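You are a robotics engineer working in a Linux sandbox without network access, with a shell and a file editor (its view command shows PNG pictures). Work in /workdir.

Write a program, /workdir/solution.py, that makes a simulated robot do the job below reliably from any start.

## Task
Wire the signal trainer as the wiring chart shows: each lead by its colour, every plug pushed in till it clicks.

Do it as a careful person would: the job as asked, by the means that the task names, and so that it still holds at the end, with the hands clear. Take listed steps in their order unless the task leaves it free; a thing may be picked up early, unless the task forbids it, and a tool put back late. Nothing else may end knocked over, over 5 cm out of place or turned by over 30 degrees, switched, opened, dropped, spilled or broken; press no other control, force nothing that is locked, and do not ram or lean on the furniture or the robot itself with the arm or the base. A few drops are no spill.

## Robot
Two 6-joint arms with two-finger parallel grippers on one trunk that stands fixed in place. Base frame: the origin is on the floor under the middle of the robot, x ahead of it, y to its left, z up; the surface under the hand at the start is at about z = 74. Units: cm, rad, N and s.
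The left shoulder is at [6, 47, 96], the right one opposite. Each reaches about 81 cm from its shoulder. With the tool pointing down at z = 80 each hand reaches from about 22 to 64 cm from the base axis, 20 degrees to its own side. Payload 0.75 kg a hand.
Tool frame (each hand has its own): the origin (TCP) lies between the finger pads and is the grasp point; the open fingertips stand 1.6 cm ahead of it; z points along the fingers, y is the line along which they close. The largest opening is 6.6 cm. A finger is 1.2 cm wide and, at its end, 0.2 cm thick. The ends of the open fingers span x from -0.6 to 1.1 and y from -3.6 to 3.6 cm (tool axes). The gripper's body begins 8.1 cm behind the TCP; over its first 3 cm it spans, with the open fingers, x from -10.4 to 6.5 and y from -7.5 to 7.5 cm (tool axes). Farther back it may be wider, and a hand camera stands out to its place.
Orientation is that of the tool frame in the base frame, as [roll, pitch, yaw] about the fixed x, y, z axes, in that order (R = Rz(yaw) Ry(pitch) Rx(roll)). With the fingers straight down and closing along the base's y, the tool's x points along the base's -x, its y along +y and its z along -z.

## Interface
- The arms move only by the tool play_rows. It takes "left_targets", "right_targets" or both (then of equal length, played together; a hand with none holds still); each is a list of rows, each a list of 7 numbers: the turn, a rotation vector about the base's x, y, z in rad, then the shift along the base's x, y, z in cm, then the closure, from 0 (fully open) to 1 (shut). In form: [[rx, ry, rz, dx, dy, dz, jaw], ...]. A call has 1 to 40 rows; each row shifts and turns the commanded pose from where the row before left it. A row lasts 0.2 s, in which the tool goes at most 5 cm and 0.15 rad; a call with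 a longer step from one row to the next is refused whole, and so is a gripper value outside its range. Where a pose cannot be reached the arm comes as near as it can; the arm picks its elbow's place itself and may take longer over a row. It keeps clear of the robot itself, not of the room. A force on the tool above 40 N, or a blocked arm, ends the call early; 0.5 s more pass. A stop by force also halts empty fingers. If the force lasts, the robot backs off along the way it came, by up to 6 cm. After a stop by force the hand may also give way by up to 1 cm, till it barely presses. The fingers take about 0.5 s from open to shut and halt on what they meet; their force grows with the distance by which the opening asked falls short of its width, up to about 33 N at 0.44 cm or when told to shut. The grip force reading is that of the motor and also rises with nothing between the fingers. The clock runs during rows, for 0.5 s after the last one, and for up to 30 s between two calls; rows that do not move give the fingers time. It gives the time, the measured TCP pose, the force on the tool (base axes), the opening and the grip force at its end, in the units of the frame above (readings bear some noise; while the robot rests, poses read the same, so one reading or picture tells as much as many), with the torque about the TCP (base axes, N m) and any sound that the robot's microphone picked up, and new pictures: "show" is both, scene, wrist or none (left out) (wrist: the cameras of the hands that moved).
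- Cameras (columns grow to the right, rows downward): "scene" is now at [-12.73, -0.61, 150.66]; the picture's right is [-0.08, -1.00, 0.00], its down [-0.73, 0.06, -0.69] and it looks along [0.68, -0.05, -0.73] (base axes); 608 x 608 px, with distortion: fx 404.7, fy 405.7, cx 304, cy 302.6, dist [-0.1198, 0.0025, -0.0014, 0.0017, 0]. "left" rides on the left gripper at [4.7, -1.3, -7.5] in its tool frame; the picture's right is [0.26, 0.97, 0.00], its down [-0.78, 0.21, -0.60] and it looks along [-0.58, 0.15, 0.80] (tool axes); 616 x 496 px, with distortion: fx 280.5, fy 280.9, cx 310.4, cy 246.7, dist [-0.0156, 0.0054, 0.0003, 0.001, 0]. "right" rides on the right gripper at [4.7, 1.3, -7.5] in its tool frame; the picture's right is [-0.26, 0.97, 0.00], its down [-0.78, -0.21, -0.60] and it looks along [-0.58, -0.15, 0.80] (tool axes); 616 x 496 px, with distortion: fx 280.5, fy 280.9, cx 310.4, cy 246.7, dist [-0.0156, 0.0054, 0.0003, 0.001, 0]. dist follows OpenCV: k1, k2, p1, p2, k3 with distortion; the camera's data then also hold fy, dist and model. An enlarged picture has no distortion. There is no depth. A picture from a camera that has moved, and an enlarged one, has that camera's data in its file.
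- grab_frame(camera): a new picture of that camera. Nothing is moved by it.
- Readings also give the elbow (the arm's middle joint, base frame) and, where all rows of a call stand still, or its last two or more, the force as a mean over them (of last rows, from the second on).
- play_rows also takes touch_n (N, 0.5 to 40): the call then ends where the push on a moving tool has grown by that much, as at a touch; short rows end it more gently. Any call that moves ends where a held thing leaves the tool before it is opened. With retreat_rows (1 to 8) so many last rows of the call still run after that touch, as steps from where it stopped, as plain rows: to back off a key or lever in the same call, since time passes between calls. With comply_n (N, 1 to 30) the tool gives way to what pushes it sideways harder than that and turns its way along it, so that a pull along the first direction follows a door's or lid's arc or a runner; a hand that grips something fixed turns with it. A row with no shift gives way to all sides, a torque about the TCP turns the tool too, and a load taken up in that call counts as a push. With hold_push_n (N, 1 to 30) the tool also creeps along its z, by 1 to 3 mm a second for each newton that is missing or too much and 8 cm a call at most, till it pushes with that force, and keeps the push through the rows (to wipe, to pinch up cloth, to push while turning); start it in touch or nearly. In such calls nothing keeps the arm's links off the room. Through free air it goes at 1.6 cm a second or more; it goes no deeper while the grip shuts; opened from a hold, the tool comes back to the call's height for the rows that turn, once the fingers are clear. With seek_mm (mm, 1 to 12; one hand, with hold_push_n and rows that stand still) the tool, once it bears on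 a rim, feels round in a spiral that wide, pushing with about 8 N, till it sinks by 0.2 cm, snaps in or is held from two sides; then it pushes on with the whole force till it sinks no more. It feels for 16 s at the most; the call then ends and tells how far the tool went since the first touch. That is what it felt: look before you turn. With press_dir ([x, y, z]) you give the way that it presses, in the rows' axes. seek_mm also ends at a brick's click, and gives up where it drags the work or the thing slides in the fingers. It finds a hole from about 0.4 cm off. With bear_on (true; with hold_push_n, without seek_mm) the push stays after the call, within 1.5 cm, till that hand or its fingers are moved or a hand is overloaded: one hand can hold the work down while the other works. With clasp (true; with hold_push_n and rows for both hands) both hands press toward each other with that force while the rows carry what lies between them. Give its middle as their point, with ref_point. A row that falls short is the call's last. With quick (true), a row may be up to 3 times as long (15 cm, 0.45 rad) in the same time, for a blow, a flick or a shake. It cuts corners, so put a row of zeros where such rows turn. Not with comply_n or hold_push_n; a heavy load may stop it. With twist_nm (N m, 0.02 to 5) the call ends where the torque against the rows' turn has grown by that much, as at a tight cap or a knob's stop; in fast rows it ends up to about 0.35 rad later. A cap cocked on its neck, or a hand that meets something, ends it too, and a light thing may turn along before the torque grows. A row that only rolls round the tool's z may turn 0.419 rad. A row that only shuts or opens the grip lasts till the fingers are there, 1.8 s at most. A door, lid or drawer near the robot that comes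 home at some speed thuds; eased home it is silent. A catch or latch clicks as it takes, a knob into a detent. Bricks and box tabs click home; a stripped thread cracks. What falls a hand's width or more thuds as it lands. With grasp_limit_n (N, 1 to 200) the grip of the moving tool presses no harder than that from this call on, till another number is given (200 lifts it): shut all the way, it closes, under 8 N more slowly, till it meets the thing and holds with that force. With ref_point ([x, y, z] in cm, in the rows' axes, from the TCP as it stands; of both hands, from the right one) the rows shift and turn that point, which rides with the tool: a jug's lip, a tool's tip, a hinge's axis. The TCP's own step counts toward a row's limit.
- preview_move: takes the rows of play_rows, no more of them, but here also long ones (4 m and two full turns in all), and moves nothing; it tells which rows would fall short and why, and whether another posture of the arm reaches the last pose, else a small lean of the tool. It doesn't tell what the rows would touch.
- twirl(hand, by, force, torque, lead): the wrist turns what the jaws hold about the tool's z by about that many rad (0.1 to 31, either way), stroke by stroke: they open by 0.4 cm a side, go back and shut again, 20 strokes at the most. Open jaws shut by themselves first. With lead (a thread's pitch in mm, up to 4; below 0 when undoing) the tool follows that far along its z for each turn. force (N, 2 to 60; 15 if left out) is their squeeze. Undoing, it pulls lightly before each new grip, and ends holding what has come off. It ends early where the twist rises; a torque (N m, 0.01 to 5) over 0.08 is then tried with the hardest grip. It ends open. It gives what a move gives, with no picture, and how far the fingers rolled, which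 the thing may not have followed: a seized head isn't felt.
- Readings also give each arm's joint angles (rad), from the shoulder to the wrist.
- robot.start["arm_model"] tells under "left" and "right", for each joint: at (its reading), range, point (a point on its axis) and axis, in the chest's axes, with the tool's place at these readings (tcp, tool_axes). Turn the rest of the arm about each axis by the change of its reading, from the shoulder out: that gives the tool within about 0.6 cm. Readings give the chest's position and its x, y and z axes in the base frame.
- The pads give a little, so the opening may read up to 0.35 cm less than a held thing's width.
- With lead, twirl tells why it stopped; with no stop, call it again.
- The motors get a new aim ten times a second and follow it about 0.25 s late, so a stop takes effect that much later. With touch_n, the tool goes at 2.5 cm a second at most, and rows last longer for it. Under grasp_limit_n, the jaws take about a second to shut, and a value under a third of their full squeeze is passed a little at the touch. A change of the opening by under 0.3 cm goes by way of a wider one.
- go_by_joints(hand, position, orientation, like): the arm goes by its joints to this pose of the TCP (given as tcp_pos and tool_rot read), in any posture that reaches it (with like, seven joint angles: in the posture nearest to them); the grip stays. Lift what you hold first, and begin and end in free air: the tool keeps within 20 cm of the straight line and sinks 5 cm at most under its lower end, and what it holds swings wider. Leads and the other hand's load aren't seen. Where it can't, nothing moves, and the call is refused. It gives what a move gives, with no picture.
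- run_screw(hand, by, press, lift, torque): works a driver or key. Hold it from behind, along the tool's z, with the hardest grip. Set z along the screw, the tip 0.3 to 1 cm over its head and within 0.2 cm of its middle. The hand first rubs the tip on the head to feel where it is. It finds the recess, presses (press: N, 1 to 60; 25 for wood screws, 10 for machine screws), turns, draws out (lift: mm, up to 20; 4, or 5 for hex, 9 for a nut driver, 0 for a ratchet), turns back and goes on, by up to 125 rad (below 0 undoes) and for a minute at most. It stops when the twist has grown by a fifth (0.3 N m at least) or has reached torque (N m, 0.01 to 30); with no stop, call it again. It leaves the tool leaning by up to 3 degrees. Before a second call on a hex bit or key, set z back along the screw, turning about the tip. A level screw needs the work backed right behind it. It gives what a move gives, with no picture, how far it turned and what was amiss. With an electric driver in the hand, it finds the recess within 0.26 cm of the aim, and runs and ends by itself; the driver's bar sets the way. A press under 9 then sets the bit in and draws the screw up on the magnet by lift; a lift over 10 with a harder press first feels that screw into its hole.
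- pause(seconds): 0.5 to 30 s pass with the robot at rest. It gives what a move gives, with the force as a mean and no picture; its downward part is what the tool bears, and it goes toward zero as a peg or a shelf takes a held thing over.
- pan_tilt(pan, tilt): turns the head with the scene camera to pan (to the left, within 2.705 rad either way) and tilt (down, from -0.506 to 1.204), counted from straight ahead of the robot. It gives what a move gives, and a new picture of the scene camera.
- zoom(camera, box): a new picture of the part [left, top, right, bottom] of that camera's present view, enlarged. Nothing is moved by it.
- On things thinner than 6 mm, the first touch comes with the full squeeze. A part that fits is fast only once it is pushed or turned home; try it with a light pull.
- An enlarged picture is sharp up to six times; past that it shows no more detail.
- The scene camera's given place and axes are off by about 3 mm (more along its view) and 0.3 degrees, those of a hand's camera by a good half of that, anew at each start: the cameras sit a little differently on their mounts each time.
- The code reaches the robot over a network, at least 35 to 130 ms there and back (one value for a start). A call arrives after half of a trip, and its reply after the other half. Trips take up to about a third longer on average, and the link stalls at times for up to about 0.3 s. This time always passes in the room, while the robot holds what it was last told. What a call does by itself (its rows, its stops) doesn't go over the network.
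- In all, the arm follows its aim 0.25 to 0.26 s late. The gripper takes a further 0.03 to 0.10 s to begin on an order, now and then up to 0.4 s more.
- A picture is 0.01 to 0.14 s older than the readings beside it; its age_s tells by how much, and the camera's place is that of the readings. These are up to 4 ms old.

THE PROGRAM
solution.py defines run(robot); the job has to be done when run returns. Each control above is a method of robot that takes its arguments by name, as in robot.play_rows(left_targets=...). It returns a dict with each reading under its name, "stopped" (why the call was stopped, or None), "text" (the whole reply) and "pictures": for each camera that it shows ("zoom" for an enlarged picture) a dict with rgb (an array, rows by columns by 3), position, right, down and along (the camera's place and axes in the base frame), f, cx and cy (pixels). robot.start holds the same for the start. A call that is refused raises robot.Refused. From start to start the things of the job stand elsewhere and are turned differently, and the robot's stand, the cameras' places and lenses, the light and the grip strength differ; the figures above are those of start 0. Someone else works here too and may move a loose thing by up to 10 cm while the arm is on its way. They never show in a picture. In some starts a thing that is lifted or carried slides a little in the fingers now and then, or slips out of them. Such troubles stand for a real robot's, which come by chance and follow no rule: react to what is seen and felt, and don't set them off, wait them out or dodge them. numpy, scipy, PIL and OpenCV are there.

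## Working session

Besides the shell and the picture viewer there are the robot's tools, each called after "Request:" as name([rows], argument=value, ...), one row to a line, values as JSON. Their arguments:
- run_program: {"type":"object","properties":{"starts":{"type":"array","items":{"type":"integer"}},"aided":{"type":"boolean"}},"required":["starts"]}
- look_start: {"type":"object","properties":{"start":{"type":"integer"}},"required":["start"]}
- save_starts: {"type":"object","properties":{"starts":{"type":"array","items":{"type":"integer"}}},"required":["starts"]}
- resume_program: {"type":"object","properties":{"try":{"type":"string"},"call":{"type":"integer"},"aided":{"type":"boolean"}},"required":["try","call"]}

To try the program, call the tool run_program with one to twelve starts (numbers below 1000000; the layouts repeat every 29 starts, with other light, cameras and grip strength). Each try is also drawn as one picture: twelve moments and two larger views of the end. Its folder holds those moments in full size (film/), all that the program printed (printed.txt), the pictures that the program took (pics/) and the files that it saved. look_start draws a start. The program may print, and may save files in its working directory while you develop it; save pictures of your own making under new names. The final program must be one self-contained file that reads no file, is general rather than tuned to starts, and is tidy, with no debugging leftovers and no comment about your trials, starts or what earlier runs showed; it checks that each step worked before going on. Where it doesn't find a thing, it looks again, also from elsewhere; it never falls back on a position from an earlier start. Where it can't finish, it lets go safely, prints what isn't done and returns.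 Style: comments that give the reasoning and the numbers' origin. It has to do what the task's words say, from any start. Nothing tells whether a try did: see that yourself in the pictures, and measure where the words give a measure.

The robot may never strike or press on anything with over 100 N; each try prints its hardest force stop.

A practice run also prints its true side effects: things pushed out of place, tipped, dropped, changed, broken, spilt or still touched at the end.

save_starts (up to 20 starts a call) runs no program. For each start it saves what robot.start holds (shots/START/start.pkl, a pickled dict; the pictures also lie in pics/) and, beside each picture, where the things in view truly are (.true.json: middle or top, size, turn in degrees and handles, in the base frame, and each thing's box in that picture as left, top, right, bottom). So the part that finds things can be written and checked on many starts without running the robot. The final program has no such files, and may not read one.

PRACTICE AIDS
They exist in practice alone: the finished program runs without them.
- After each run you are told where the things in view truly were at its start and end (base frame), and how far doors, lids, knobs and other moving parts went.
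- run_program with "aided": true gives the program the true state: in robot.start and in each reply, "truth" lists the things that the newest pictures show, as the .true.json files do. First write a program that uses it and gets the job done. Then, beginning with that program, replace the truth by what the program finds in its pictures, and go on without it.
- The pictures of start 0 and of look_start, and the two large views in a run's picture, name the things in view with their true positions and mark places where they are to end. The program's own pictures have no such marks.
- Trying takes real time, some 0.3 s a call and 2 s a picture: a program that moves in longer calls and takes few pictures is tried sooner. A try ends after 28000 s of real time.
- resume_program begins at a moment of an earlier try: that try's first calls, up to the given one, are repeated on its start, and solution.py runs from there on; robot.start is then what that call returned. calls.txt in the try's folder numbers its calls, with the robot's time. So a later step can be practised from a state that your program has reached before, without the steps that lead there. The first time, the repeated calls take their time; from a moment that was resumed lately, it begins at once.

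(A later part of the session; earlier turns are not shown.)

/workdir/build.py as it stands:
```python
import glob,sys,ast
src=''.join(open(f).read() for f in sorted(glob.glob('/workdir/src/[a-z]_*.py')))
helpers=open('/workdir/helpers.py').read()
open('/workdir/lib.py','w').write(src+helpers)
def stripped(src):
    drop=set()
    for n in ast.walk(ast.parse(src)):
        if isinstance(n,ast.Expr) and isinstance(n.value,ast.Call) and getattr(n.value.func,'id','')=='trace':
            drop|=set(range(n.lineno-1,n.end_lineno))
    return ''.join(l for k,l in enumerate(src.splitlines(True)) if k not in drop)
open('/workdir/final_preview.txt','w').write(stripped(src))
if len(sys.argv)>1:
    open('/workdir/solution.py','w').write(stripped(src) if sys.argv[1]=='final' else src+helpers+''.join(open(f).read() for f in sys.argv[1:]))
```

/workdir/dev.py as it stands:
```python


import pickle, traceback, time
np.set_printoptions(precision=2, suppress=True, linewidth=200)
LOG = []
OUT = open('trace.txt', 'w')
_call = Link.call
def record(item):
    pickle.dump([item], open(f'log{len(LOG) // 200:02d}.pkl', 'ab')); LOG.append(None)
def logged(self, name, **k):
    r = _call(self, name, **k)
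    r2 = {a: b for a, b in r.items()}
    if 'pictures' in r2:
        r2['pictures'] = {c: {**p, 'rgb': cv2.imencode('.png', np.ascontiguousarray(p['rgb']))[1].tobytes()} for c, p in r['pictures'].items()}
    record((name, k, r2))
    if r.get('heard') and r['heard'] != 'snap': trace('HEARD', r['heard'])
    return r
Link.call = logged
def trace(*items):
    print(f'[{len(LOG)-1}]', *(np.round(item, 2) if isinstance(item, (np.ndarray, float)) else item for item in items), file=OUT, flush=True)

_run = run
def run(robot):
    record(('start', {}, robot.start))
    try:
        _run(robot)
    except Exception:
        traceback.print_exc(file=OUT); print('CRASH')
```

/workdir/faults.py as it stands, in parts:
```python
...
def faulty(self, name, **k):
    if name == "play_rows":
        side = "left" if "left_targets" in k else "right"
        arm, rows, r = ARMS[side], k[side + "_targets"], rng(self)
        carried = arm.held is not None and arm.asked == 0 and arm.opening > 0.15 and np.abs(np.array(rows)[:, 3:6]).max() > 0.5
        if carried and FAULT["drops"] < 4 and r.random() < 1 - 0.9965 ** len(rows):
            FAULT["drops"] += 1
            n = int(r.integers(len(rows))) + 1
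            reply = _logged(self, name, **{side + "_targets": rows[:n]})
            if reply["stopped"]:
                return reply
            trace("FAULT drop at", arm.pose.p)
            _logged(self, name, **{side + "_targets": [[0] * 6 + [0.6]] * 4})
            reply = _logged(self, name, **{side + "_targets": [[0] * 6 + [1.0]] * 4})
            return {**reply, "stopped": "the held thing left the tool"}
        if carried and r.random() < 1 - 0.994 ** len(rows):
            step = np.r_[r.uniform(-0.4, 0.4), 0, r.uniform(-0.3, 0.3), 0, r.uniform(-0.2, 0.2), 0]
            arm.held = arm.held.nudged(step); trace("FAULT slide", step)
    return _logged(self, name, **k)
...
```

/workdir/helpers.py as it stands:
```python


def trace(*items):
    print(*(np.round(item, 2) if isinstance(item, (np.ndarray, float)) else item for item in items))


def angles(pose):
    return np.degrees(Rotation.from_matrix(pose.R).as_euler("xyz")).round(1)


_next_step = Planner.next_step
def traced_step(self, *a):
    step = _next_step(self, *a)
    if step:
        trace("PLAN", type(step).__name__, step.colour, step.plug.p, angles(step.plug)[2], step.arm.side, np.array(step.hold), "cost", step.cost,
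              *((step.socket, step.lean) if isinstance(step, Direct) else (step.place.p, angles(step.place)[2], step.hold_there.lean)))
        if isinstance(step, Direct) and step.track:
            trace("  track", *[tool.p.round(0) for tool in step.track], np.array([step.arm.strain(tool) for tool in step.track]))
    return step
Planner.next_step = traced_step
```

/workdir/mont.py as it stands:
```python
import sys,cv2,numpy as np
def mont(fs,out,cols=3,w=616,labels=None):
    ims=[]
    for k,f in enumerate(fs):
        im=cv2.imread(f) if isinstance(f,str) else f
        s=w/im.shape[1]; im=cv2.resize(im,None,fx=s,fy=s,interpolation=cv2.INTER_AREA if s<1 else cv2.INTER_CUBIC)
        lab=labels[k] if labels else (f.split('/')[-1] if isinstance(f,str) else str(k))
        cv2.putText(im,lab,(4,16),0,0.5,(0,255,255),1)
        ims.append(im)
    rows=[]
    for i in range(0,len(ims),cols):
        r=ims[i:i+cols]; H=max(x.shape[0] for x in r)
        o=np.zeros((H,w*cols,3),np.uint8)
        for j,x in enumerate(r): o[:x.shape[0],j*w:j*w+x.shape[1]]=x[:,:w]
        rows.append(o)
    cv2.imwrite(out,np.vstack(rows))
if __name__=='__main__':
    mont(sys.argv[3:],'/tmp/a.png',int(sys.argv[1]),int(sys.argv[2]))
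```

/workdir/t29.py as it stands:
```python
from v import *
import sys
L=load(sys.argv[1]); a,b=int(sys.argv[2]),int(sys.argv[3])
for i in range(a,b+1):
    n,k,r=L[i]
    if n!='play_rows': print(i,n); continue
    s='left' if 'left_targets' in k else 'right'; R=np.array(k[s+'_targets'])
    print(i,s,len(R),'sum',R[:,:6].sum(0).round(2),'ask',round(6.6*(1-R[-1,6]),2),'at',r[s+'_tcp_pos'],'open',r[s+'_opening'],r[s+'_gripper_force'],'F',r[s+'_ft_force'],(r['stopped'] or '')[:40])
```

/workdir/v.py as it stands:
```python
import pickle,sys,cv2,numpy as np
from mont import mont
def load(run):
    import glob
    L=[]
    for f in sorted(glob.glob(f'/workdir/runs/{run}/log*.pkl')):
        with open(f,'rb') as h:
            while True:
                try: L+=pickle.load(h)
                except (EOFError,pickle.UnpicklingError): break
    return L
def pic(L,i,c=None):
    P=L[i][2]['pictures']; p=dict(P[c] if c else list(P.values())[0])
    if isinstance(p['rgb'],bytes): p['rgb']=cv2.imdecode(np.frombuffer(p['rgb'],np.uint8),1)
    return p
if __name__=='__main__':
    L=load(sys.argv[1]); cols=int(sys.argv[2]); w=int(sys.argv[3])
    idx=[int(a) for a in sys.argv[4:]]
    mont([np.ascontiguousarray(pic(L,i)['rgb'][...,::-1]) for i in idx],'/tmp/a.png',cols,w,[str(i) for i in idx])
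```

View /workdir/runs/027_start422/film.png

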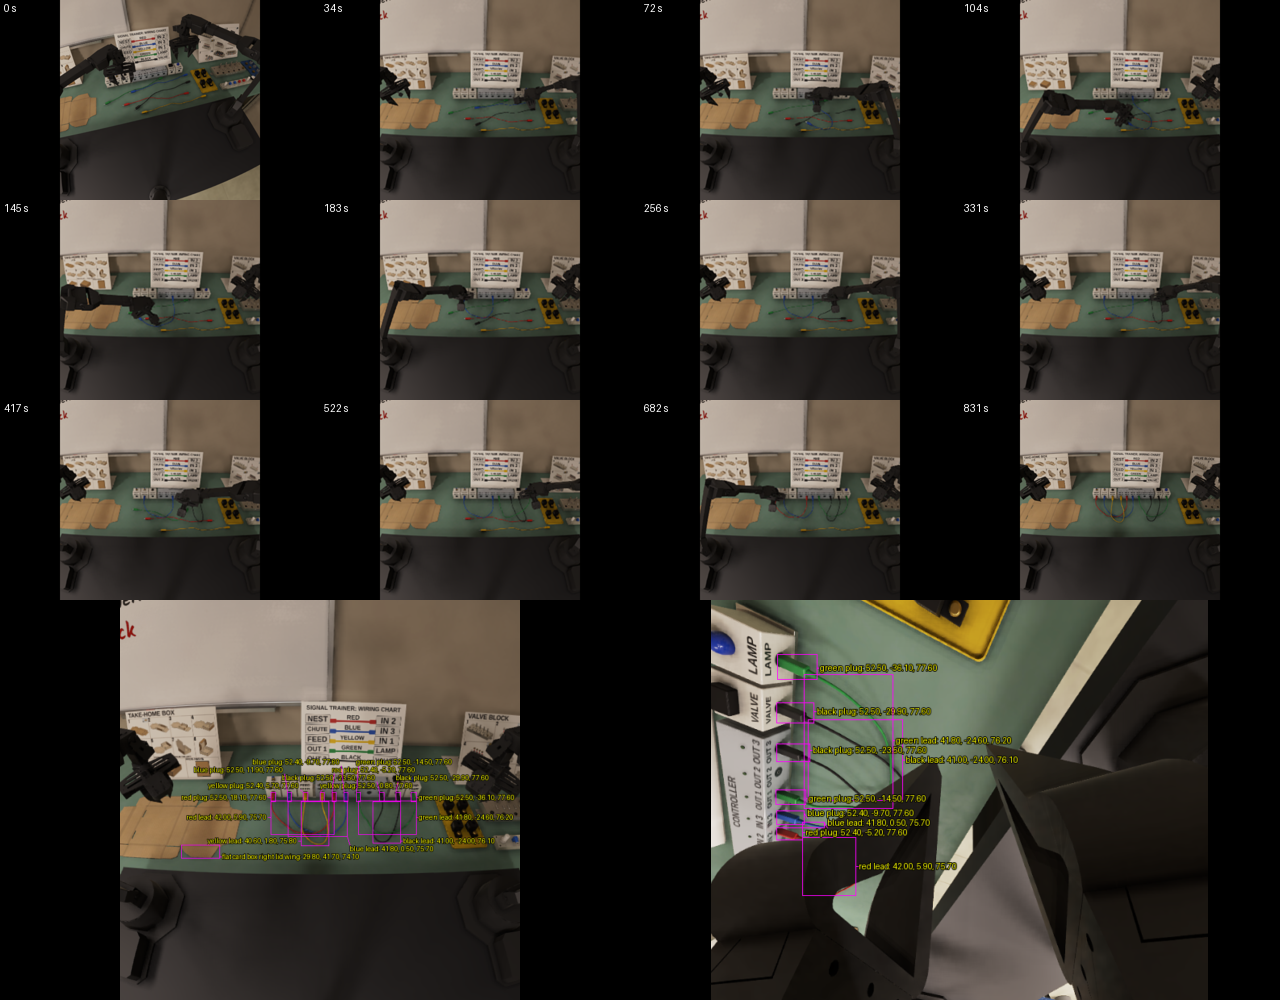

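```bash
cd /workdir && sed -i 's/FAULT\["drops"\] < 4/FAULT["drops"] < 2/' faults.py && python3 build.py dev.py faults.py
```

```text
(no output)
```

Request:
run_program(starts=[400,401,402,403,405,406,407,410], aided=true)

```text
start 400: the program ran to its end; ended at 850 s after 536 calls; force stops 0; side effects: none; picture: runs/028_start400/film.png
truly, at the start (base frame, cm): yellow lead middle [24.9, -5.0, 74.3]; yellow plug middle [26.3, 16.9, 74.6], turned -53.0 degrees; yellow plug middle [23.2, -27.0, 74.6], turned -56.0 degrees; black lead middle [32.1, -2.2, 74.3]; black plug middle [33.0, 19.8, 74.6], turned -66.0 degrees; black plug middle [30.9, -24.2, 74.6], turned -63.0 degrees; red lead middle [42.6, 10.9, 74.3]; red plug middle [46.5, 32.6, 74.6], turned -104.0 degrees; red plug middle [38.4, -10.7, 74.6], turned -62.0 degrees; green lead middle [48.7, -7.8, 74.3]; green plug middle [49.7, 14.2, 74.6], turned -67.0 degrees; green plug middle [47.4, -29.7, 74.6], turned -64.0 degrees; blue lead middle [51.5, 7.9, 74.3]; blue plug middle [51.5, 29.9, 74.6], turned -63.0 degrees; blue plug middle [51.1, -14.1, 74.6], turned -68.0 degrees; flat card box lid flap middle [40.5, 42.2, 74.1], turned to 0.0 degrees (shut 90.0, open 0.0)
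truly, at the end (base frame, cm): yellow lead middle [40.8, 11.1, 75.9]; yellow plug middle [52.5, 9.3, 77.6], turned -91.0 degrees; yellow plug middle [52.5, 15.7, 77.6], turned -84.0 degrees; black lead middle [40.7, -17.5, 75.8]; black plug middle [52.5, -19.9, 77.6], turned -96.0 degrees; black plug middle [52.5, -13.5, 77.6], turned -106.0 degrees; red lead middle [42.0, 15.8, 75.8]; red plug middle [52.5, 4.8, 77.6], turned -89.0 degrees; red plug middle [52.5, 28.1, 77.6], turned -85.0 degrees; green lead middle [41.8, -15.9, 75.7]; green plug middle [52.5, -26.1, 77.6], turned -92.0 degrees; green plug middle [52.5, -4.5, 77.6], turned -90.0 degrees; blue lead middle [41.7, 10.5, 75.7]; blue plug middle [52.5, 0.3, 77.6], turned -90.0 degrees; blue plug middle [52.5, 21.9, 77.6], turned -86.0 degrees; solenoid coil middle [37.7, -39.8, 76.1], turned -93.0 degrees
truly, parts that move: flat card box lid flap turns from 90 (shut) to 0 (open) degrees: 0 at the start, 0 to 0 on the way, 0 at the end; flat card box right lid wing turns from 90 (shut) to 0 (open) degrees: 0 at the start, 0 to 0 on the way, 0 at the end
Setback: the left hand was stopped: the held thing left the tool.
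Setback: the left hand was stopped: the held thing left the tool.
Setback: the blue plug does not lie as it was seen.
Setback: the blue plug does not lie as it was seen.
All leads are wired.

start 401: the program ran to its end; ended at 833 s after 542 calls; force stops 0; side effects: none; picture: runs/028_start401/film.png
truly, at the start (base frame, cm): yellow lead middle [37.0, 2.4, 74.3]; yellow plug middle [34.9, 24.3, 74.6], turned -45.0 degrees; yellow plug middle [38.6, -19.5, 74.6], turned -47.0 degrees; black lead middle [27.4, -5.3, 74.3]; black plug middle [31.6, 16.2, 74.6], turned -75.0 degrees; black plug middle [22.8, -26.8, 74.6], turned -72.0 degrees; red lead middle [49.2, 4.8, 74.3]; red plug middle [47.8, 26.7, 74.6], turned -90.0 degrees; red plug middle [50.4, -17.2, 74.6], turned -48.0 degrees; green lead middle [41.7, -10.0, 74.3]; green plug middle [39.5, 11.8, 74.6], turned -58.0 degrees; green plug middle [43.6, -32.0, 74.6], turned -55.0 degrees; blue lead middle [44.4, -0.8, 74.3]; blue plug middle [43.7, 21.2, 74.6], turned -61.0 degrees; blue plug middle [44.7, -22.7, 74.6], turned -65.0 degrees; solenoid coil middle [37.7, -44.8, 76.1], turned -93.0 degrees
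truly, at the end (base frame, cm): yellow lead middle [40.8, 6.0, 75.8]; yellow plug middle [52.5, 4.3, 77.6], turned -90.0 degrees; yellow plug middle [52.5, 10.7, 77.6], turned 89.0 degrees; black lead middle [40.7, -22.9, 75.9]; black plug middle [52.5, -24.9, 77.6], turned -93.0 degrees; black plug middle [52.5, -18.5, 77.6], turned 82.0 degrees; red lead middle [42.0, 10.9, 75.7]; red plug middle [52.4, -0.2, 77.6], turned -90.0 degrees; red plug middle [52.4, 23.1, 77.6], turned -86.0 degrees; green lead middle [41.7, -20.7, 75.6]; green plug middle [52.4, -31.1, 77.6], turned -87.0 degrees; green plug middle [52.5, -9.5, 77.6], turned -91.0 degrees; blue lead middle [41.7, 5.4, 76.2]; blue plug middle [52.5, 16.9, 77.6], turned 100.0 degrees; blue plug middle [52.5, -4.7, 77.6], turned -92.0 degrees; solenoid coil middle [37.7, -44.8, 76.1], turned -93.0 degrees
truly, parts that move: flat card box right lid wing turns from 90 (shut) to 0 (open) degrees: 0 at the start, 0 to 0 on the way, 0 at the end; flat card box lid flap turns from 90 (shut) to 0 (open) degrees: 0 at the start, 0 to 0 on the way, 0 at the end
All leads are wired.

start 402: the program ran to its end; ended at 1004 s after 600 calls; force stops 1, the hardest at 40 N; side effects: none; picture: runs/028_start402/film.png
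truly, at the start (base frame, cm): yellow lead middle [35.6, 11.9, 74.3]; yellow plug middle [37.3, 33.8, 74.6], turned -30.0 degrees; yellow plug middle [33.5, -10.0, 74.6], turned -30.0 degrees; black lead middle [31.2, 3.8, 74.3]; black plug middle [29.9, 25.8, 74.6], turned -27.0 degrees; black plug middle [32.1, -18.1, 74.6], turned -24.0 degrees; red lead middle [36.1, -6.9, 74.3]; red plug middle [35.6, 15.1, 74.6], turned -105.0 degrees; red plug middle [36.2, -28.9, 74.6], turned -22.0 degrees; green lead middle [48.1, 13.6, 74.3]; green plug middle [52.9, 35.1, 74.6], turned -76.0 degrees; green plug middle [43.1, -7.8, 74.6], turned -73.0 degrees; blue lead middle [48.1, -8.6, 74.3]; blue plug middle [52.1, 13.0, 74.6], turned -73.0 degrees; blue plug middle [43.7, -30.2, 74.6], turned -78.0 degrees; flat card box lid flap middle [40.5, 42.2, 74.1], turned to 0.0 degrees (shut 90.0, open 0.0)
truly, at the end (base frame, cm): yellow lead middle [40.8, 11.4, 75.6]; yellow plug middle [52.4, 9.3, 77.6], turned -79.0 degrees; yellow plug middle [52.5, 15.7, 77.6], turned 105.0 degrees; black lead middle [40.7, -17.9, 75.8]; black plug middle [52.4, -19.9, 77.5], turned -75.0 degrees; black plug middle [52.5, -13.5, 77.6], turned -84.0 degrees; red lead middle [42.1, 15.8, 75.6]; red plug middle [52.5, 4.8, 77.6], turned -89.0 degrees; red plug middle [52.5, 28.1, 77.6], turned -90.0 degrees; green lead middle [41.8, -16.0, 75.7]; green plug middle [52.5, -26.1, 77.6], turned -92.0 degrees; green plug middle [52.5, -4.5, 77.6], turned -90.0 degrees; blue lead middle [42.0, 11.8, 76.5]; blue plug middle [52.5, 21.9, 77.6], turned -91.0 degrees; blue plug middle [52.5, 0.3, 77.6], turned -90.0 degrees; solenoid coil middle [37.7, -39.8, 76.1], turned -93.0 degrees
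truly, parts that move: flat card box lid flap turns from 90 (shut) to 0 (open) degrees: 0 at the start, 0 to 0 on the way, 0 at the end; flat card box right lid wing turns from 90 (shut) to 0 (open) degrees: 0 at the start, 0 to 0 on the way, 0 at the end
Setback: the blue plug does not lie as it was seen.
Setback: the left hand was stopped: the held thing left the tool.
Setback: the left hand was stopped: the held thing left the tool.
Setback: the left hand was stopped: stopped in row 8 (left hand): the force on the tool passed its limit at 40 N (the readings are from after the stop); the commanded pose is now the measured one.
Setback: the blue plug does not lie as it was seen.
All leads are wired.

start 403: the program ran to its end; ended at 1062 s after 654 calls; force stops 0; side effects: none; picture: runs/028_start403/film.png
truly, at the start (base frame, cm): yellow lead middle [29.7, 6.9, 74.3]; yellow plug middle [30.6, 28.6, 74.6], turned -62.0 degrees; yellow plug middle [28.0, -14.8, 74.6], turned -73.0 degrees; black lead middle [29.2, 0.2, 74.4]; black plug middle [26.1, 22.0, 74.6], turned -10.0 degrees; black plug middle [32.7, -21.5, 74.6], turned -111.0 degrees; red lead middle [44.4, -13.6, 74.4]; red plug middle [38.4, 7.1, 74.7], turned -65.0 degrees; red plug middle [46.8, -35.3, 74.6], turned -40.0 degrees; green lead middle [42.2, -3.8, 74.3]; green plug middle [41.5, 18.0, 74.6], turned -65.0 degrees; green plug middle [42.2, -25.6, 74.6], turned -75.0 degrees; blue lead middle [49.9, 6.2, 74.3]; blue plug middle [52.9, 28.0, 74.6], turned -55.0 degrees; blue plug middle [46.6, -15.5, 74.6], turned -44.0 degrees; solenoid coil middle [37.7, -44.8, 76.1], turned -93.0 degrees
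truly, at the end (base frame, cm): yellow lead middle [40.8, 6.2, 75.8]; yellow plug middle [52.5, 10.7, 77.6], turned -87.0 degrees; yellow plug middle [52.4, 4.3, 77.6], turned 90.0 degrees; black lead middle [40.9, -19.4, 75.8]; black plug middle [52.3, -18.5, 77.6], turned -90.0 degrees; black plug middle [52.5, -24.9, 77.6], turned -95.0 degrees; red lead middle [42.2, 10.3, 76.1]; red plug middle [52.5, -0.2, 77.6], turned -90.0 degrees; red plug middle [52.5, 23.1, 77.6], turned 90.0 degrees; green lead middle [41.8, -21.1, 75.6]; green plug middle [52.5, -31.1, 77.6], turned -89.0 degrees; green plug middle [52.5, -9.5, 77.6], turned -92.0 degrees; blue lead middle [41.7, 5.6, 75.7]; blue plug middle [52.5, -4.7, 77.6], turned -90.0 degrees; blue plug middle [52.5, 16.9, 77.6], turned -91.0 degrees; solenoid coil middle [37.8, -44.8, 76.1], turned -89.0 degrees
truly, parts that move: flat card box right lid wing turns from 90 (shut) to 0 (open) degrees: 0 at the start, 0 to 0 on the way, 0 at the end; flat card box lid flap turns from 90 (shut) to 0 (open) degrees: 0 at the start, 0 to 0 on the way, 0 at the end
Setback: the right hand was stopped: the held thing left the tool.
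Setback: the left hand was stopped: the held thing left the tool.
Setback: the blue plug does not lie as it was seen.
All leads are wired.

start 405: the program ran to its end; ended at 918 s after 596 calls; force stops 0; side effects: none; picture: runs/028_start405/film.png
truly, at the start (base frame, cm): yellow lead middle [25.8, -15.8, 74.3]; yellow plug middle [27.6, 6.1, 74.6], turned -55.0 degrees; yellow plug middle [23.7, -37.7, 74.6], turned -57.0 degrees; black lead middle [29.7, -5.5, 74.3]; black plug middle [30.9, 16.4, 74.6], turned -67.0 degrees; black plug middle [28.2, -27.5, 74.6], turned -64.0 degrees; red lead middle [39.2, -19.1, 74.3]; red plug middle [38.5, 2.9, 74.6], turned -85.0 degrees; red plug middle [39.7, -41.1, 74.6], turned -47.0 degrees; green lead middle [47.8, -6.9, 74.4]; green plug middle [43.0, 14.5, 74.6], turned 8.0 degrees; green plug middle [50.3, -28.7, 74.6], turned -120.0 degrees; blue lead middle [44.7, -9.7, 74.3]; blue plug middle [49.1, 11.3, 74.6], turned -109.0 degrees; blue plug middle [41.0, -30.6, 74.6], turned -107.0 degrees; solenoid coil middle [37.7, -49.8, 76.1], turned -93.0 degrees
truly, at the end (base frame, cm): yellow lead middle [40.7, 1.3, 75.8]; yellow plug middle [52.4, -0.7, 77.6], turned -89.0 degrees; yellow plug middle [52.5, 5.7, 77.6], turned 90.0 degrees; black lead middle [40.8, -27.2, 75.9]; black plug middle [52.5, -29.9, 77.6], turned 90.0 degrees; black plug middle [52.5, -23.5, 77.6], turned 90.0 degrees; red lead middle [44.7, 9.2, 76.5]; red plug middle [52.4, 18.1, 77.6], turned 95.0 degrees; red plug middle [52.5, -5.2, 77.6], turned -90.0 degrees; green lead middle [41.8, -26.1, 75.7]; green plug middle [52.5, -36.1, 77.6], turned -91.0 degrees; green plug middle [52.5,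 -14.5, 77.6], turned -110.0 degrees; blue lead middle [42.0, 0.2, 75.6]; blue plug middle [52.5, 11.9, 77.6], turned 111.0 degrees; blue plug middle [52.5, -9.7, 77.6], turned -94.0 degrees; flat card box right lid wing middle [29.8, 41.7, 74.1], turned to 0.0 degrees (shut 90.0, open 0.0)
truly, parts that move: flat card box right lid wing turns from 90 (shut) to 0 (open) degrees: 0 at the start, 0 to 0 on the way, 0 at the end; flat card box lid flap turns from 90 (shut) to 0 (open) degrees: 0 at the start, 0 to 0 on the way, 0 at the end
Setback: the blue plug does not lie as it was seen.
Setback: the right hand was stopped: the held thing left the tool.
Setback: the black plug does not show where it should.
All leads are wired.

start 406: the program ran to its end; ended at 1111 s after 685 calls; force stops 2, the hardest at 40 N; side effects: none; picture: runs/028_start406/film.png
truly, at the start (base frame, cm): yellow lead middle [25.0, 0.9, 74.3]; yellow plug middle [22.6, 22.8, 74.6], turned -44.0 degrees; yellow plug middle [27.0, -21.0, 74.6], turned -46.0 degrees; black lead middle [41.3, 6.7, 74.3]; black plug middle [39.9, 28.5, 74.6], turned -33.0 degrees; black plug middle [39.4, -15.3, 74.6], turned -46.0 degrees; red lead middle [35.7, -9.4, 74.3]; red plug middle [35.5, 12.6, 74.6], turned -93.0 degrees; red plug middle [35.6, -31.4, 74.6], turned -51.0 degrees; green lead middle [46.6, -12.0, 74.3]; green plug middle [45.0, 9.6, 74.6], turned -81.0 degrees; green plug middle [44.3, -33.8, 74.6], turned -79.0 degrees; blue lead middle [48.7, -4.8, 74.4]; blue plug middle [52.3, 15.7, 74.6], turned -155.0 degrees; blue plug middle [42.6, -25.2, 74.6], turned -172.0 degrees; solenoid coil middle [37.7, -44.8, 76.1], turned -93.0 degrees
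truly, at the end (base frame, cm): yellow lead middle [40.8, 6.1, 75.8]; yellow plug middle [52.5, 4.3, 77.6], turned -90.0 degrees; yellow plug middle [52.5, 10.7, 77.6], turned -97.0 degrees; black lead middle [40.7, -22.5, 75.7]; black plug middle [52.5, -24.9, 77.6], turned -85.0 degrees; black plug middle [52.5, -18.5, 77.6], turned 92.0 degrees; red lead middle [42.1, 10.8, 75.6]; red plug middle [52.5, -0.2, 77.6], turned -90.0 degrees; red plug middle [52.5, 23.1, 77.6], turned -89.0 degrees; green lead middle [41.7, -21.0, 76.1]; green plug middle [52.5, -9.5, 77.6], turned 91.0 degrees; green plug middle [52.5, -31.1, 77.6], turned 88.0 degrees; blue lead middle [44.4, 1.7, 76.1]; blue plug middle [52.4, 16.9, 77.6], turned 88.0 degrees; blue plug middle [52.3, -4.7, 77.6], turned -90.0 degrees; solenoid coil middle [37.7, -44.8, 76.1], turned -93.0 degrees
truly, parts that move: flat card box right lid wing turns from 90 (shut) to 0 (open) degrees: 0 at the start, 0 to 0 on the way, 0 at the end; flat card box lid flap turns from 90 (shut) to 0 (open) degrees: 0 at the start, 0 to 0 on the way, 0 at the end
Setback: the blue plug does not lie as it was seen.
Setback: the right hand was stopped: the held thing left the tool.
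Setback: the left hand was stopped: the held thing left the tool.
While letting go, the left hand was stopped: stopped in row 4 (left hand): the force on the tool passed its limit at 40 N (the readings are from after the stop); the commanded pose is now the measured one.
Setback: the black plug does not lie as it was seen.
While drawing back, the right hand was stopped: stopped in row 4 (right hand): the force on the tool passed its limit at 40 N (the readings are from after the stop); the commanded pose is now the measured one.
Setback: the fingers closed to 0.0 cm on the yellow plug.
All leads are wired.

start 407: the program ran to its end; ended at 823 s after 529 calls; force stops 0; side effects: none; picture: runs/028_start407/film.png
truly, at the start (base frame, cm): yellow lead middle [25.7, -2.5, 74.3]; yellow plug middle [27.6, 19.4, 74.6], turned -55.0 degrees; yellow plug middle [23.4, -24.4, 74.6], turned -57.0 degrees; black lead middle [37.1, -6.7, 74.3]; black plug middle [31.6, 14.4, 74.6], turned -37.0 degrees; black plug middle [40.2, -28.4, 74.6], turned -55.0 degrees; red lead middle [35.9, -5.6, 74.4]; red plug middle [36.2, 15.9, 74.6], turned 28.0 degrees; red plug middle [33.5, -27.2, 74.6], turned -147.0 degrees; green lead middle [45.8, 10.1, 74.3]; green plug middle [47.1, 32.1, 74.6], turned -61.0 degrees; green plug middle [44.2, -11.9, 74.6], turned -57.0 degrees; blue lead middle [50.2, -7.4, 74.3]; blue plug middle [50.6, 14.6, 74.6], turned -51.0 degrees; blue plug middle [51.6, -29.3, 74.6], turned -56.0 degrees; solenoid coil middle [37.7, -39.8, 76.1], turned -93.0 degrees
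truly, at the end (base frame, cm): yellow lead middle [40.8, 11.3, 75.7]; yellow plug middle [52.5, 9.3, 77.6], turned -87.0 degrees; yellow plug middle [52.5, 15.7, 77.6], turned -92.0 degrees; black lead middle [40.8, -16.1, 76.0]; black plug middle [52.4, -13.5, 77.6], turned -90.0 degrees; black plug middle [52.5, -19.9, 77.6], turned -90.0 degrees; red lead middle [41.9, 15.8, 76.2]; red plug middle [52.5, 4.8, 77.6], turned -89.0 degrees; red plug middle [52.4, 28.1, 77.6], turned -89.0 degrees; green lead middle [41.8, -15.9, 75.6]; green plug middle [52.5, -26.1, 77.6], turned -93.0 degrees; green plug middle [52.5, -4.5, 77.6], turned -90.0 degrees; blue lead middle [41.8, 10.4, 75.6]; blue plug middle [52.5, 0.3, 77.6], turned -87.0 degrees; blue plug middle [52.5, 21.9, 77.6], turned -90.0 degrees; solenoid coil middle [37.7, -39.8, 76.1], turned -93.0 degrees
truly, parts that move: flat card box right lid wing turns from 90 (shut) to 0 (open) degrees: 0 at the start, 0 to 0 on the way, 0 at the end; flat card box lid flap turns from 90 (shut) to 0 (open) degrees: 0 at the start, 0 to 0 on the way, 0 at the end
Setback: the right hand was stopped: the held thing left the tool.
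All leads are wired.

start 410: the program ran to its end; ended at 951 s after 643 calls; force stops 0; side effects: none; picture: runs/028_start410/film.png
truly, at the start (base frame, cm): yellow lead middle [24.3, 6.7, 74.3]; yellow plug middle [22.4, 28.6, 74.6], turned -45.0 degrees; yellow plug middle [25.9, -15.2, 74.6], turned -48.0 degrees; black lead middle [29.8, -2.5, 74.3]; black plug middle [31.6, 19.4, 74.6], turned -68.0 degrees; black plug middle [27.8, -24.4, 74.6], turned -65.0 degrees; red lead middle [46.9, -3.2, 74.3]; red plug middle [44.9, 18.6, 74.6], turned 160.0 degrees; red plug middle [48.2, -25.1, 74.6], turned -52.0 degrees; green lead middle [47.2, 11.9, 74.4]; green plug middle [52.8, 33.1, 74.6], turned -170.0 degrees; green plug middle [42.2, -9.3, 74.6], turned -8.0 degrees; blue lead middle [47.4, 17.3, 74.5]; blue plug middle [49.2, 39.0, 74.6], turned -168.0 degrees; blue plug middle [48.8, -4.7, 74.6], turned -39.0 degrees; solenoid coil middle [37.7, -34.8, 76.1], turned -93.0 degrees
truly, at the end (base frame, cm): yellow lead middle [40.7, 16.2, 76.1]; yellow plug middle [52.5, 14.3, 77.6], turned 91.0 degrees; yellow plug middle [52.5, 20.7, 77.6], turned 90.0 degrees; black lead middle [40.7, -12.4, 75.9]; black plug middle [52.5, -14.9, 77.6], turned -96.0 degrees; black plug middle [52.5, -8.5, 77.6], turned -91.0 degrees; red lead middle [42.1, 21.6, 75.9]; red plug middle [52.5, 33.1, 77.6], turned 90.0 degrees; red plug middle [52.5, 9.8, 77.6], turned 89.0 degrees; green lead middle [41.8, -10.8, 75.6]; green plug middle [52.5, -21.1, 77.6], turned -94.0 degrees; green plug middle [52.4, 0.5, 77.6], turned -90.0 degrees; blue lead middle [41.8, 15.5, 75.6]; blue plug middle [52.5, 5.3, 77.6], turned -89.0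 degrees; blue plug middle [52.5, 26.9, 77.6], turned -89.0 degrees; silencer middle [32.0, -50.5, 77.4], turned 90.0 degrees
truly, parts that move: flat card box lid flap turns from 90 (shut) to 0 (open) degrees: 0 at the start, 0 to 0 on the way, 0 at the end
Setback: the left hand was stopped: the held thing left the tool.
Setback: the right hand was stopped: the held thing left the tool.
All leads are wired.
```

```bash
cd /workdir; for r in 402 406; do grep -E "PLAN|FAULT|SETBACK|HEARD" runs/028_start$r/trace.txt | cut -c1-110 | sed 's/  */ /g' | grep -B3 -A1 -E "force|stopped in|closed"; echo; done; python3 - <<'E'
from v import *
for run in ('028_start402','028_start406'):
    L=load(run); print(run,[i for i,(n,k,r) in enumerate(L) if r.get('stopped')])
E
```

```text
[388] FAULT slide [ 0.23 0. 0.29 0. -0.08 0. ]
[413] PLAN Direct black [ 27.38 -19.25 74.65] -60.0 right [1. 0.49 0.35 0. 0. 0. ] cost 1.73 9 0.09
[455] PLAN Relay blue [51.5 12.75 74.65] 80.0 left [ 1. 0. 0.47 -0.7 0. 0. ] cost 4.66 [42.4 12.
[470] SETBACK the left hand was stopped: stopped in row 8 (left hand): the force on the tool passed its limit 
[478] PLAN Direct blue [ 42.62 -28. 74.65] -80.0 right [1. 0.49 0. 0. 0. 0. ] cost 10.0 5 -0.35

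[204] FAULT drop at [51.11 -0.85 79.2 ]
[206] SETBACK the left hand was stopped: the held thing left the tool
[207] HEARD pop
[207] SETBACK in recover the left hand was stopped: stopped in row 4 (left hand): the force on the tool passed
[218] PLAN Direct black [ 39.12 -15. 74.65] -100.0 right [ 1. 0.49 -0.17 0. 0. 0. ] cost 1.34 8 
--
[581] PLAN Direct yellow [42.25 15. 74.65] 30.0 left [1. 0.49 0. 0. 0. 0. ] cost 0.66 3 0.17
[614] FAULT slide [ 0.31 0. -0.14 0. -0.16 0. ]
[625] PLAN Direct yellow [31.62 21.12 74.65] 50.0 left [ 1. 0.49 -0.17 0. 0. 0. ] cost 0.31 2 0.0
[638] SETBACK the fingers closed to 0.0 cm on the yellow plug
[643] PLAN Direct yellow [28.75 22.88 74.65] 70.0 left [ 1. 0.49 -0.17 -0.7 0. 0. ] cost 0.52 2 0.0

028_start402 [470]
028_start406 [207, 338]
```

```bash
cd /workdir && python3 t29.py 028_start402 467 474 | cut -c1-170; python3 t29.py 028_start406 204 212 | cut -c1-170; python3 t29.py 028_start406 334 341 | cut -c1-170; python3 sc.py 2 028_start402:-6,-5,-4,-1 028_start406:6,9
```

```text
467 left 1 sum [0.   0.   0.   0.   0.   0.81] ask 2.4 at [51.38, 12.49, 75.87] open 2.36 0.2 F [-10.1, 9.4, 5.4] 
468 left 1 sum [0. 0. 0. 0. 0. 0.] ask 0.0 at [51.52, 12.52, 75.98] open 1.38 22.3 F [-7.9, 8.9, 5.9] 
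469 left 3 sum [-0.01 -0.01  0.   -1.35 -0.26  3.84] ask 0.0 at [50.11, 12.36, 78.32] open 1.22 21.8 F [10.2, -11.1, -8.9] 
470 left 20 sum [ 0.25  0.55 -1.26 -8.82  0.84 -1.14] ask 0.0 at [48.2, 13.24, 79.87] open 1.19 21.4 F [-4.3, 2.3, 3.1] stopped in row 8 (left hand): the force 
471 left 12 sum [-0.24 -0.08  0.09  0.97 -0.49 -2.73] ask 0.0 at [49.49, 12.56, 77.83] open 1.19 21.8 F [-0.7, 0.3, 6.7] 
472 left 3 sum [-0.02 -0.02  0.    0.89 -0.84 -0.28] ask 0.0 at [49.96, 11.99, 77.34] open 1.19 21.8 F [-12.9, 10.7, 12.4] 
473 left 1 sum [0.   0.   0.   0.   0.   0.52] ask 0.0 at [50.01, 11.96, 77.35] open 1.19 21.7 F [-9.2, 8.4, 5.2] 
474 left 1 sum [0. 0. 0. 0. 0. 0.] ask 2.29 at [50.01, 11.97, 77.35] open 2.3 0.2 F [2.1, -2.7, -0.7] 
204 left 6 sum [-0.01  0.03 -0.05 -3.13 -2.98 -0.63] ask 0.0 at [51.11, -0.85, 79.2] open 1.2 33.3 F [-9.5, 2.7, 4.5] 
205 left 4 sum [0. 0. 0. 0. 0. 0.] ask 2.64 at [51.72, -0.33, 79.22] open 2.68 0.1 F [-7.5, 2.1, 1.3] 
206 left 4 sum [0. 0. 0. 0. 0. 0.] ask 0.0 at [51.6, -0.71, 79.48] open 1.17 33.1 F [-5.5, -0.5, 2.0] 
207 left 4 sum [-0.01 -0.01 -0.01 -3.23 -0.33  1.34] ask 0.0 at [50.47, -0.71, 79.61] open 1.17 33.1 F [-10.4, 13.4, 3.4] stopped in row 4 (left hand): the force 
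208 left 4 sum [-0.01 -0.01 -0.01 -3.24 -0.31  1.32] ask 0.0 at [47.76, -0.78, 79.81] open 1.16 33.0 F [9.5, -12.7, -6.8] 
209 left 16 sum [  0.44  -0.05  -0.56 -11.98  -6.02  -3.05] ask 0.0 at [36.1, -6.98, 78.76] open 1.16 33.1 F [-0.1, 3.0, 4.2] 
210 left 5 sum [-0.   -0.01  0.01  0.05 -0.62 -1.56] ask 0.0 at [36.14, -7.24, 76.82] open 1.16 32.5 F [-4.9, 11.7, 4.3] 
211 left 1 sum [ 0.    0.   -0.   -0.15 -0.01 -0.43] ask 0.0 at [36.19, -7.44, 76.61] open 1.16 32.7 F [-5.2, 13.8, 4.8] 
212 left 3 sum [ 0.02  0.01 -0.   -0.37  0.55 -1.03] ask 0.0 at [36.18, -7.52, 76.57] open 1.16 32.7 F [3.0, -7.6, 9.5] 
334 right 6 sum [ 0.01  0.01 -0.01  0.08 -0.65 -2.67] ask 0.0 at [42.75, -9.22, 77.57] open 1.16 32.9 F [7.1, 9.3, 4.1] 
335 right 1 sum [0.   0.   0.   0.   0.   0.01] ask 0.0 at [42.77, -9.21, 77.5] open 1.16 33.1 F [6.0, 8.1, 4.7] 
336 right 1 sum [0. 0. 0. 0. 0. 0.] ask 2.26 at [42.8, -9.25, 77.45] open 2.19 0.2 F [4.3, 5.1, 3.9] 
337 right 4 sum [ 0.02 -0.02  0.01 -2.15  0.7   5.37] ask 2.26 at [41.61, -9.3, 81.64] open 2.11 0.0 F [20.6, 21.4, -8.9] 
338 right 14 sum [  0.33   0.49  -1.16 -11.58 -32.84  18.36] ask 2.26 at [42.16, -9.58, 83.86] open 2.14 0.1 F [5.1, -0.6, -3.4] stopped in row 4 (right hand): the force
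339 right 5 sum [-0.02  0.02  0.   -0.24 -0.35 -4.44] ask 0.5 at [41.4, -9.96, 79.52] open 0.47 0.1 F [0.6, 0.7, 2.8] 
340 right 9 sum [ 0.02 -0.01  0.   -3.2   0.5   7.5 ] ask 0.5 at [38.15, -9.59, 85.73] open 0.47 0.0 F [6.6, 9.7, -5.6] 
341 right 12 sum [  0.33   0.48  -1.16  -8.12 -32.55  14.27] ask 0.5 at [30.08, -41.92, 100.95] open 0.47 0.1 F [0.5, 0.1, -6.5] 
```

View /tmp/a.png

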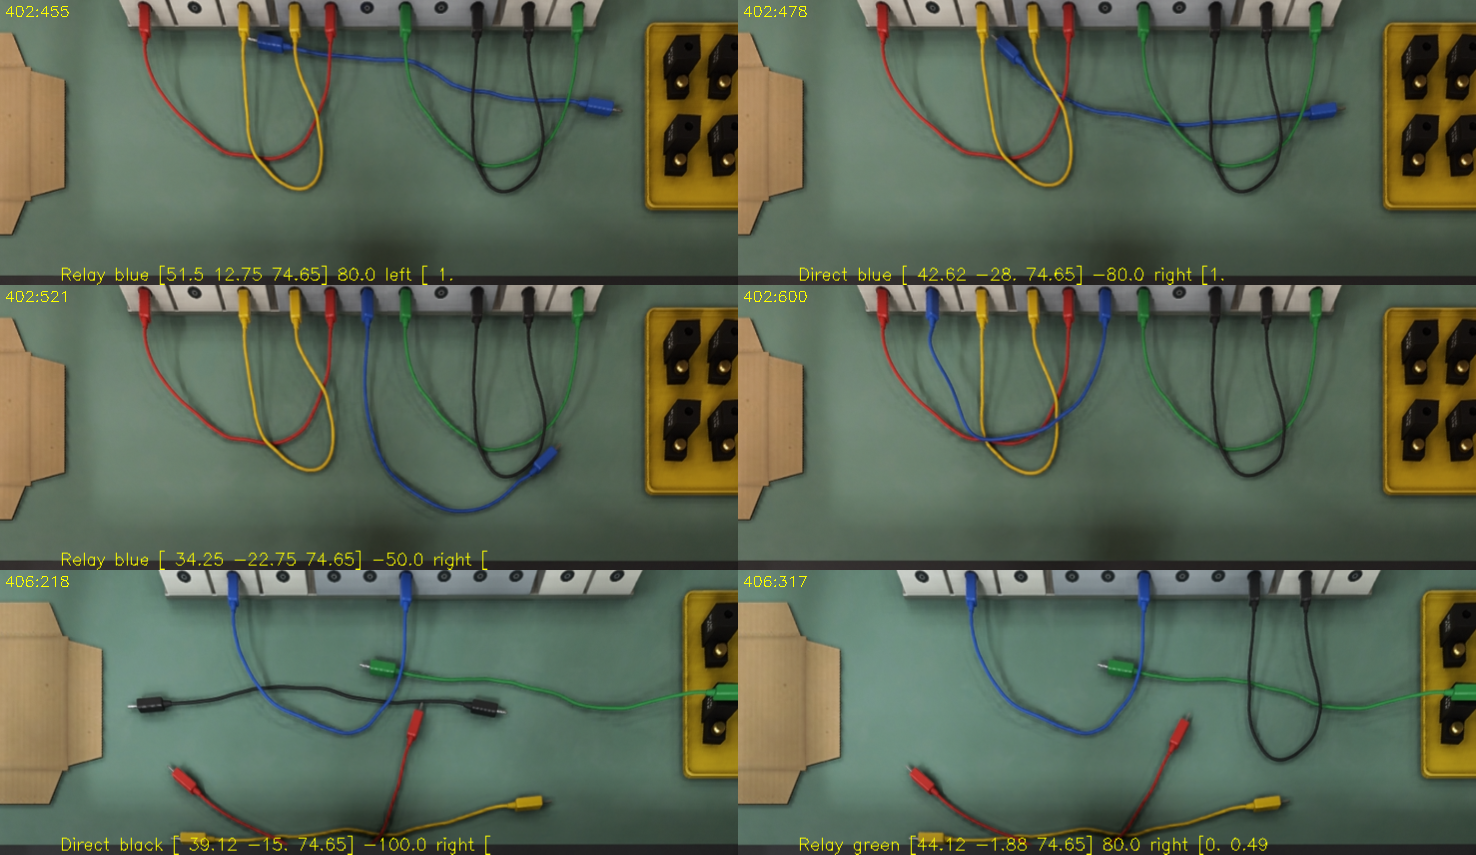

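```bash
cd /workdir && grep -E "PLAN|FAULT (drop|moved)|SETBACK" runs/028_start402/trace.txt | sed 's/  */ /g' | cut -c1-120 | head -16; echo; grep -E "PLAN" runs/018_start54/trace.txt | sed 's/  */ /g' | cut -c1-110 | head -5; python3 sc.py 2 028_start402:0,1,2,3
```

```text
[11] PLAN Relay green [42.62 -7.62 74.65] -100.0 right [ 1. -0.26 0. 0. 0. 0. ] cost 3.02 [ 40.38 -14.55 74.65] -34.4 0.
[38] PLAN Direct green [ 40. -14.88 74.65] -50.0 right [1. 0.49 0. 0. 0. 0. ] cost 1.9 6 -0.17
[87] PLAN Direct green [ 28.25 -21.38 74.65] -60.0 right [1. 0.49 0.35 0. 0. 0. ] cost 1.33 10 0.17
[132] PLAN Relay blue [51.38 12.75 74.65] 80.0 left [ 0. 0. 0.35 -0.7 0. 0. ] cost 3.76 [42.4 15.25 74.65] 34.3 0.0
[132] FAULT moved [-2.98 4.65 0. ]
[134] SETBACK the blue plug does not lie as it was seen
[139] PLAN Direct red [35.12 14.88 74.65] 90.0 left [1. 0.49 0. 0. 0. 0. ] cost 2.82 4 0.17
[158] FAULT drop at [35.17 19.04 97.52]
[160] SETBACK the left hand was stopped: the held thing left the tool
[165] PLAN Direct red [32.88 27.62 74.65] 90.0 left [1. 0.49 0. 0. 0. 0. ] cost 1.35 4 0.17
[184] FAULT drop at [32.99 31.66 85.62]
[186] SETBACK the left hand was stopped: the held thing left the tool
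[191] PLAN Direct red [32.38 33.38 74.65] 100.0 left [1. 0.49 0. 0. 0. 0. ] cost 1.62 4 0.17
[234] PLAN Direct red [29. 33.38 74.65] 80.0 left [1. 0.49 0. 0. 0. 0. ] cost 0.46 0 -0.17
[279] PLAN Direct yellow [36.38 33.62 74.65] 80.0 left [1. 0.49 0. 0. 0. 0. ] cost 0.37 3 0.09
[324] PLAN Direct yellow [34.62 33.38 74.65] 60.0 left [1. 0.49 0. 0. 0. 0. ] cost 0.04 2 -0.09

[11] PLAN Relay green [42.75 -7.75 74.65] -100.0 right [ 1. -0.26 0. 0. ] cost 3.02 8.13 [ 40.56 -14.74 74.65]
[35] PLAN Direct green [ 40.62 -15.25 74.65] -50.0 right [1. 0.49 0. 0. ] cost 1.89 4.29 6 -0.17
[77] PLAN Direct green [ 28.25 -20.88 74.65] -60.0 right [1. 0.49 0.35 0. ] cost 1.34 -18.66 10 0.17
[115] PLAN Direct yellow [36.88 33.25 74.65] 80.0 left [1. 0.49 0. 0. ] cost 0.4 10.57 3 0.09
[157] PLAN Direct yellow [33.25 32.5 74.65] 70.0 left [1. 0.49 0. 0. ] cost 0.03 -19.97 2 -0.09
```

View /tmp/a.png

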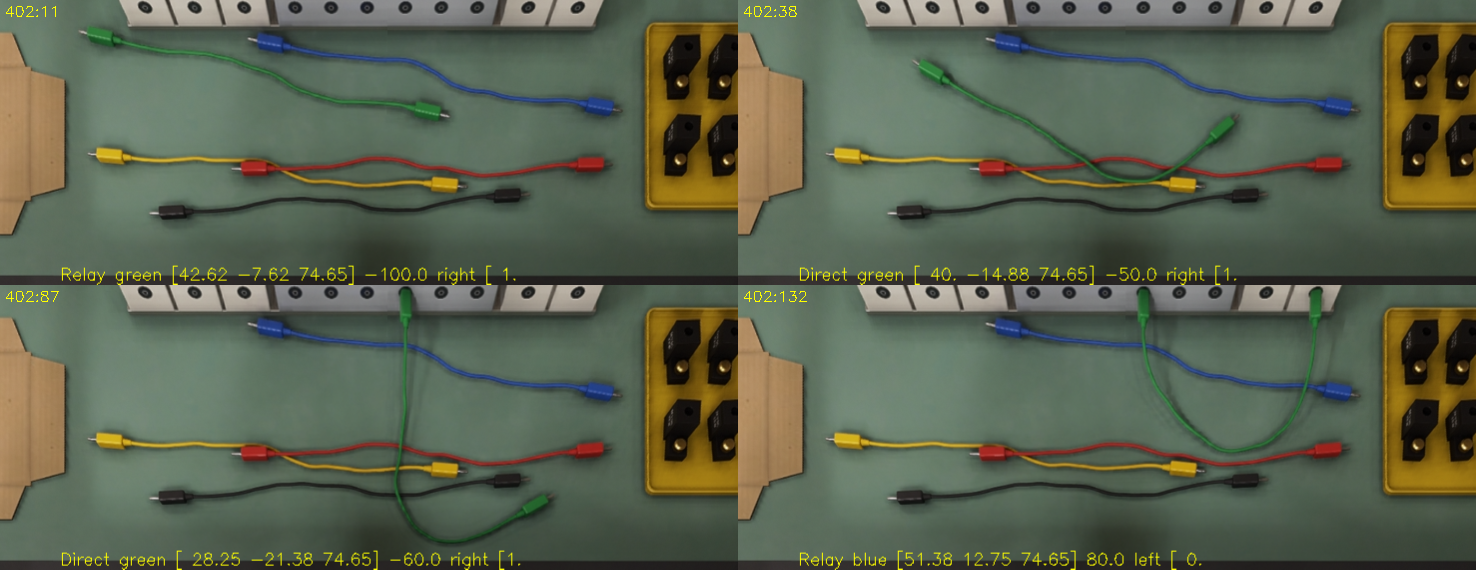

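```bash
cd /workdir && python3 build.py final && python3 undef.py solution.py && python3 -m py_compile solution.py && grep -nE "trace|open\(|pickle|truth|\bstart ?[0-9]|trial[s ]|earlier|debug|TODO" solution.py; grep -n "print(" solution.py | cut -c1-130; wc -l solution.py; md5sum solution.py; cp solution.py final_029.py
```

```text
undefined {}
unused []
long lines []
590:        # Letters repeat, so the fit has to begin near the truth.
1413:                    print(f"While drawing back, {setback}.")
1589:                print(f"While letting go, {setback}.")
1692:                print(f"The {colour} plug has come out of its socket.")
1733:                print(f"Setback: {setback}.")
1746:        print(f"Giving up: {setback}.")
1750:        print("Not done: no lead is wired.")
1752:        print(f"Not done: these leads still have a plug out: {', '.join(job.open_sockets())}.")
1754:        print("All leads are wired.")
1754 solution.py
2be0c08836841551eddb636517c8108d  solution.py
```

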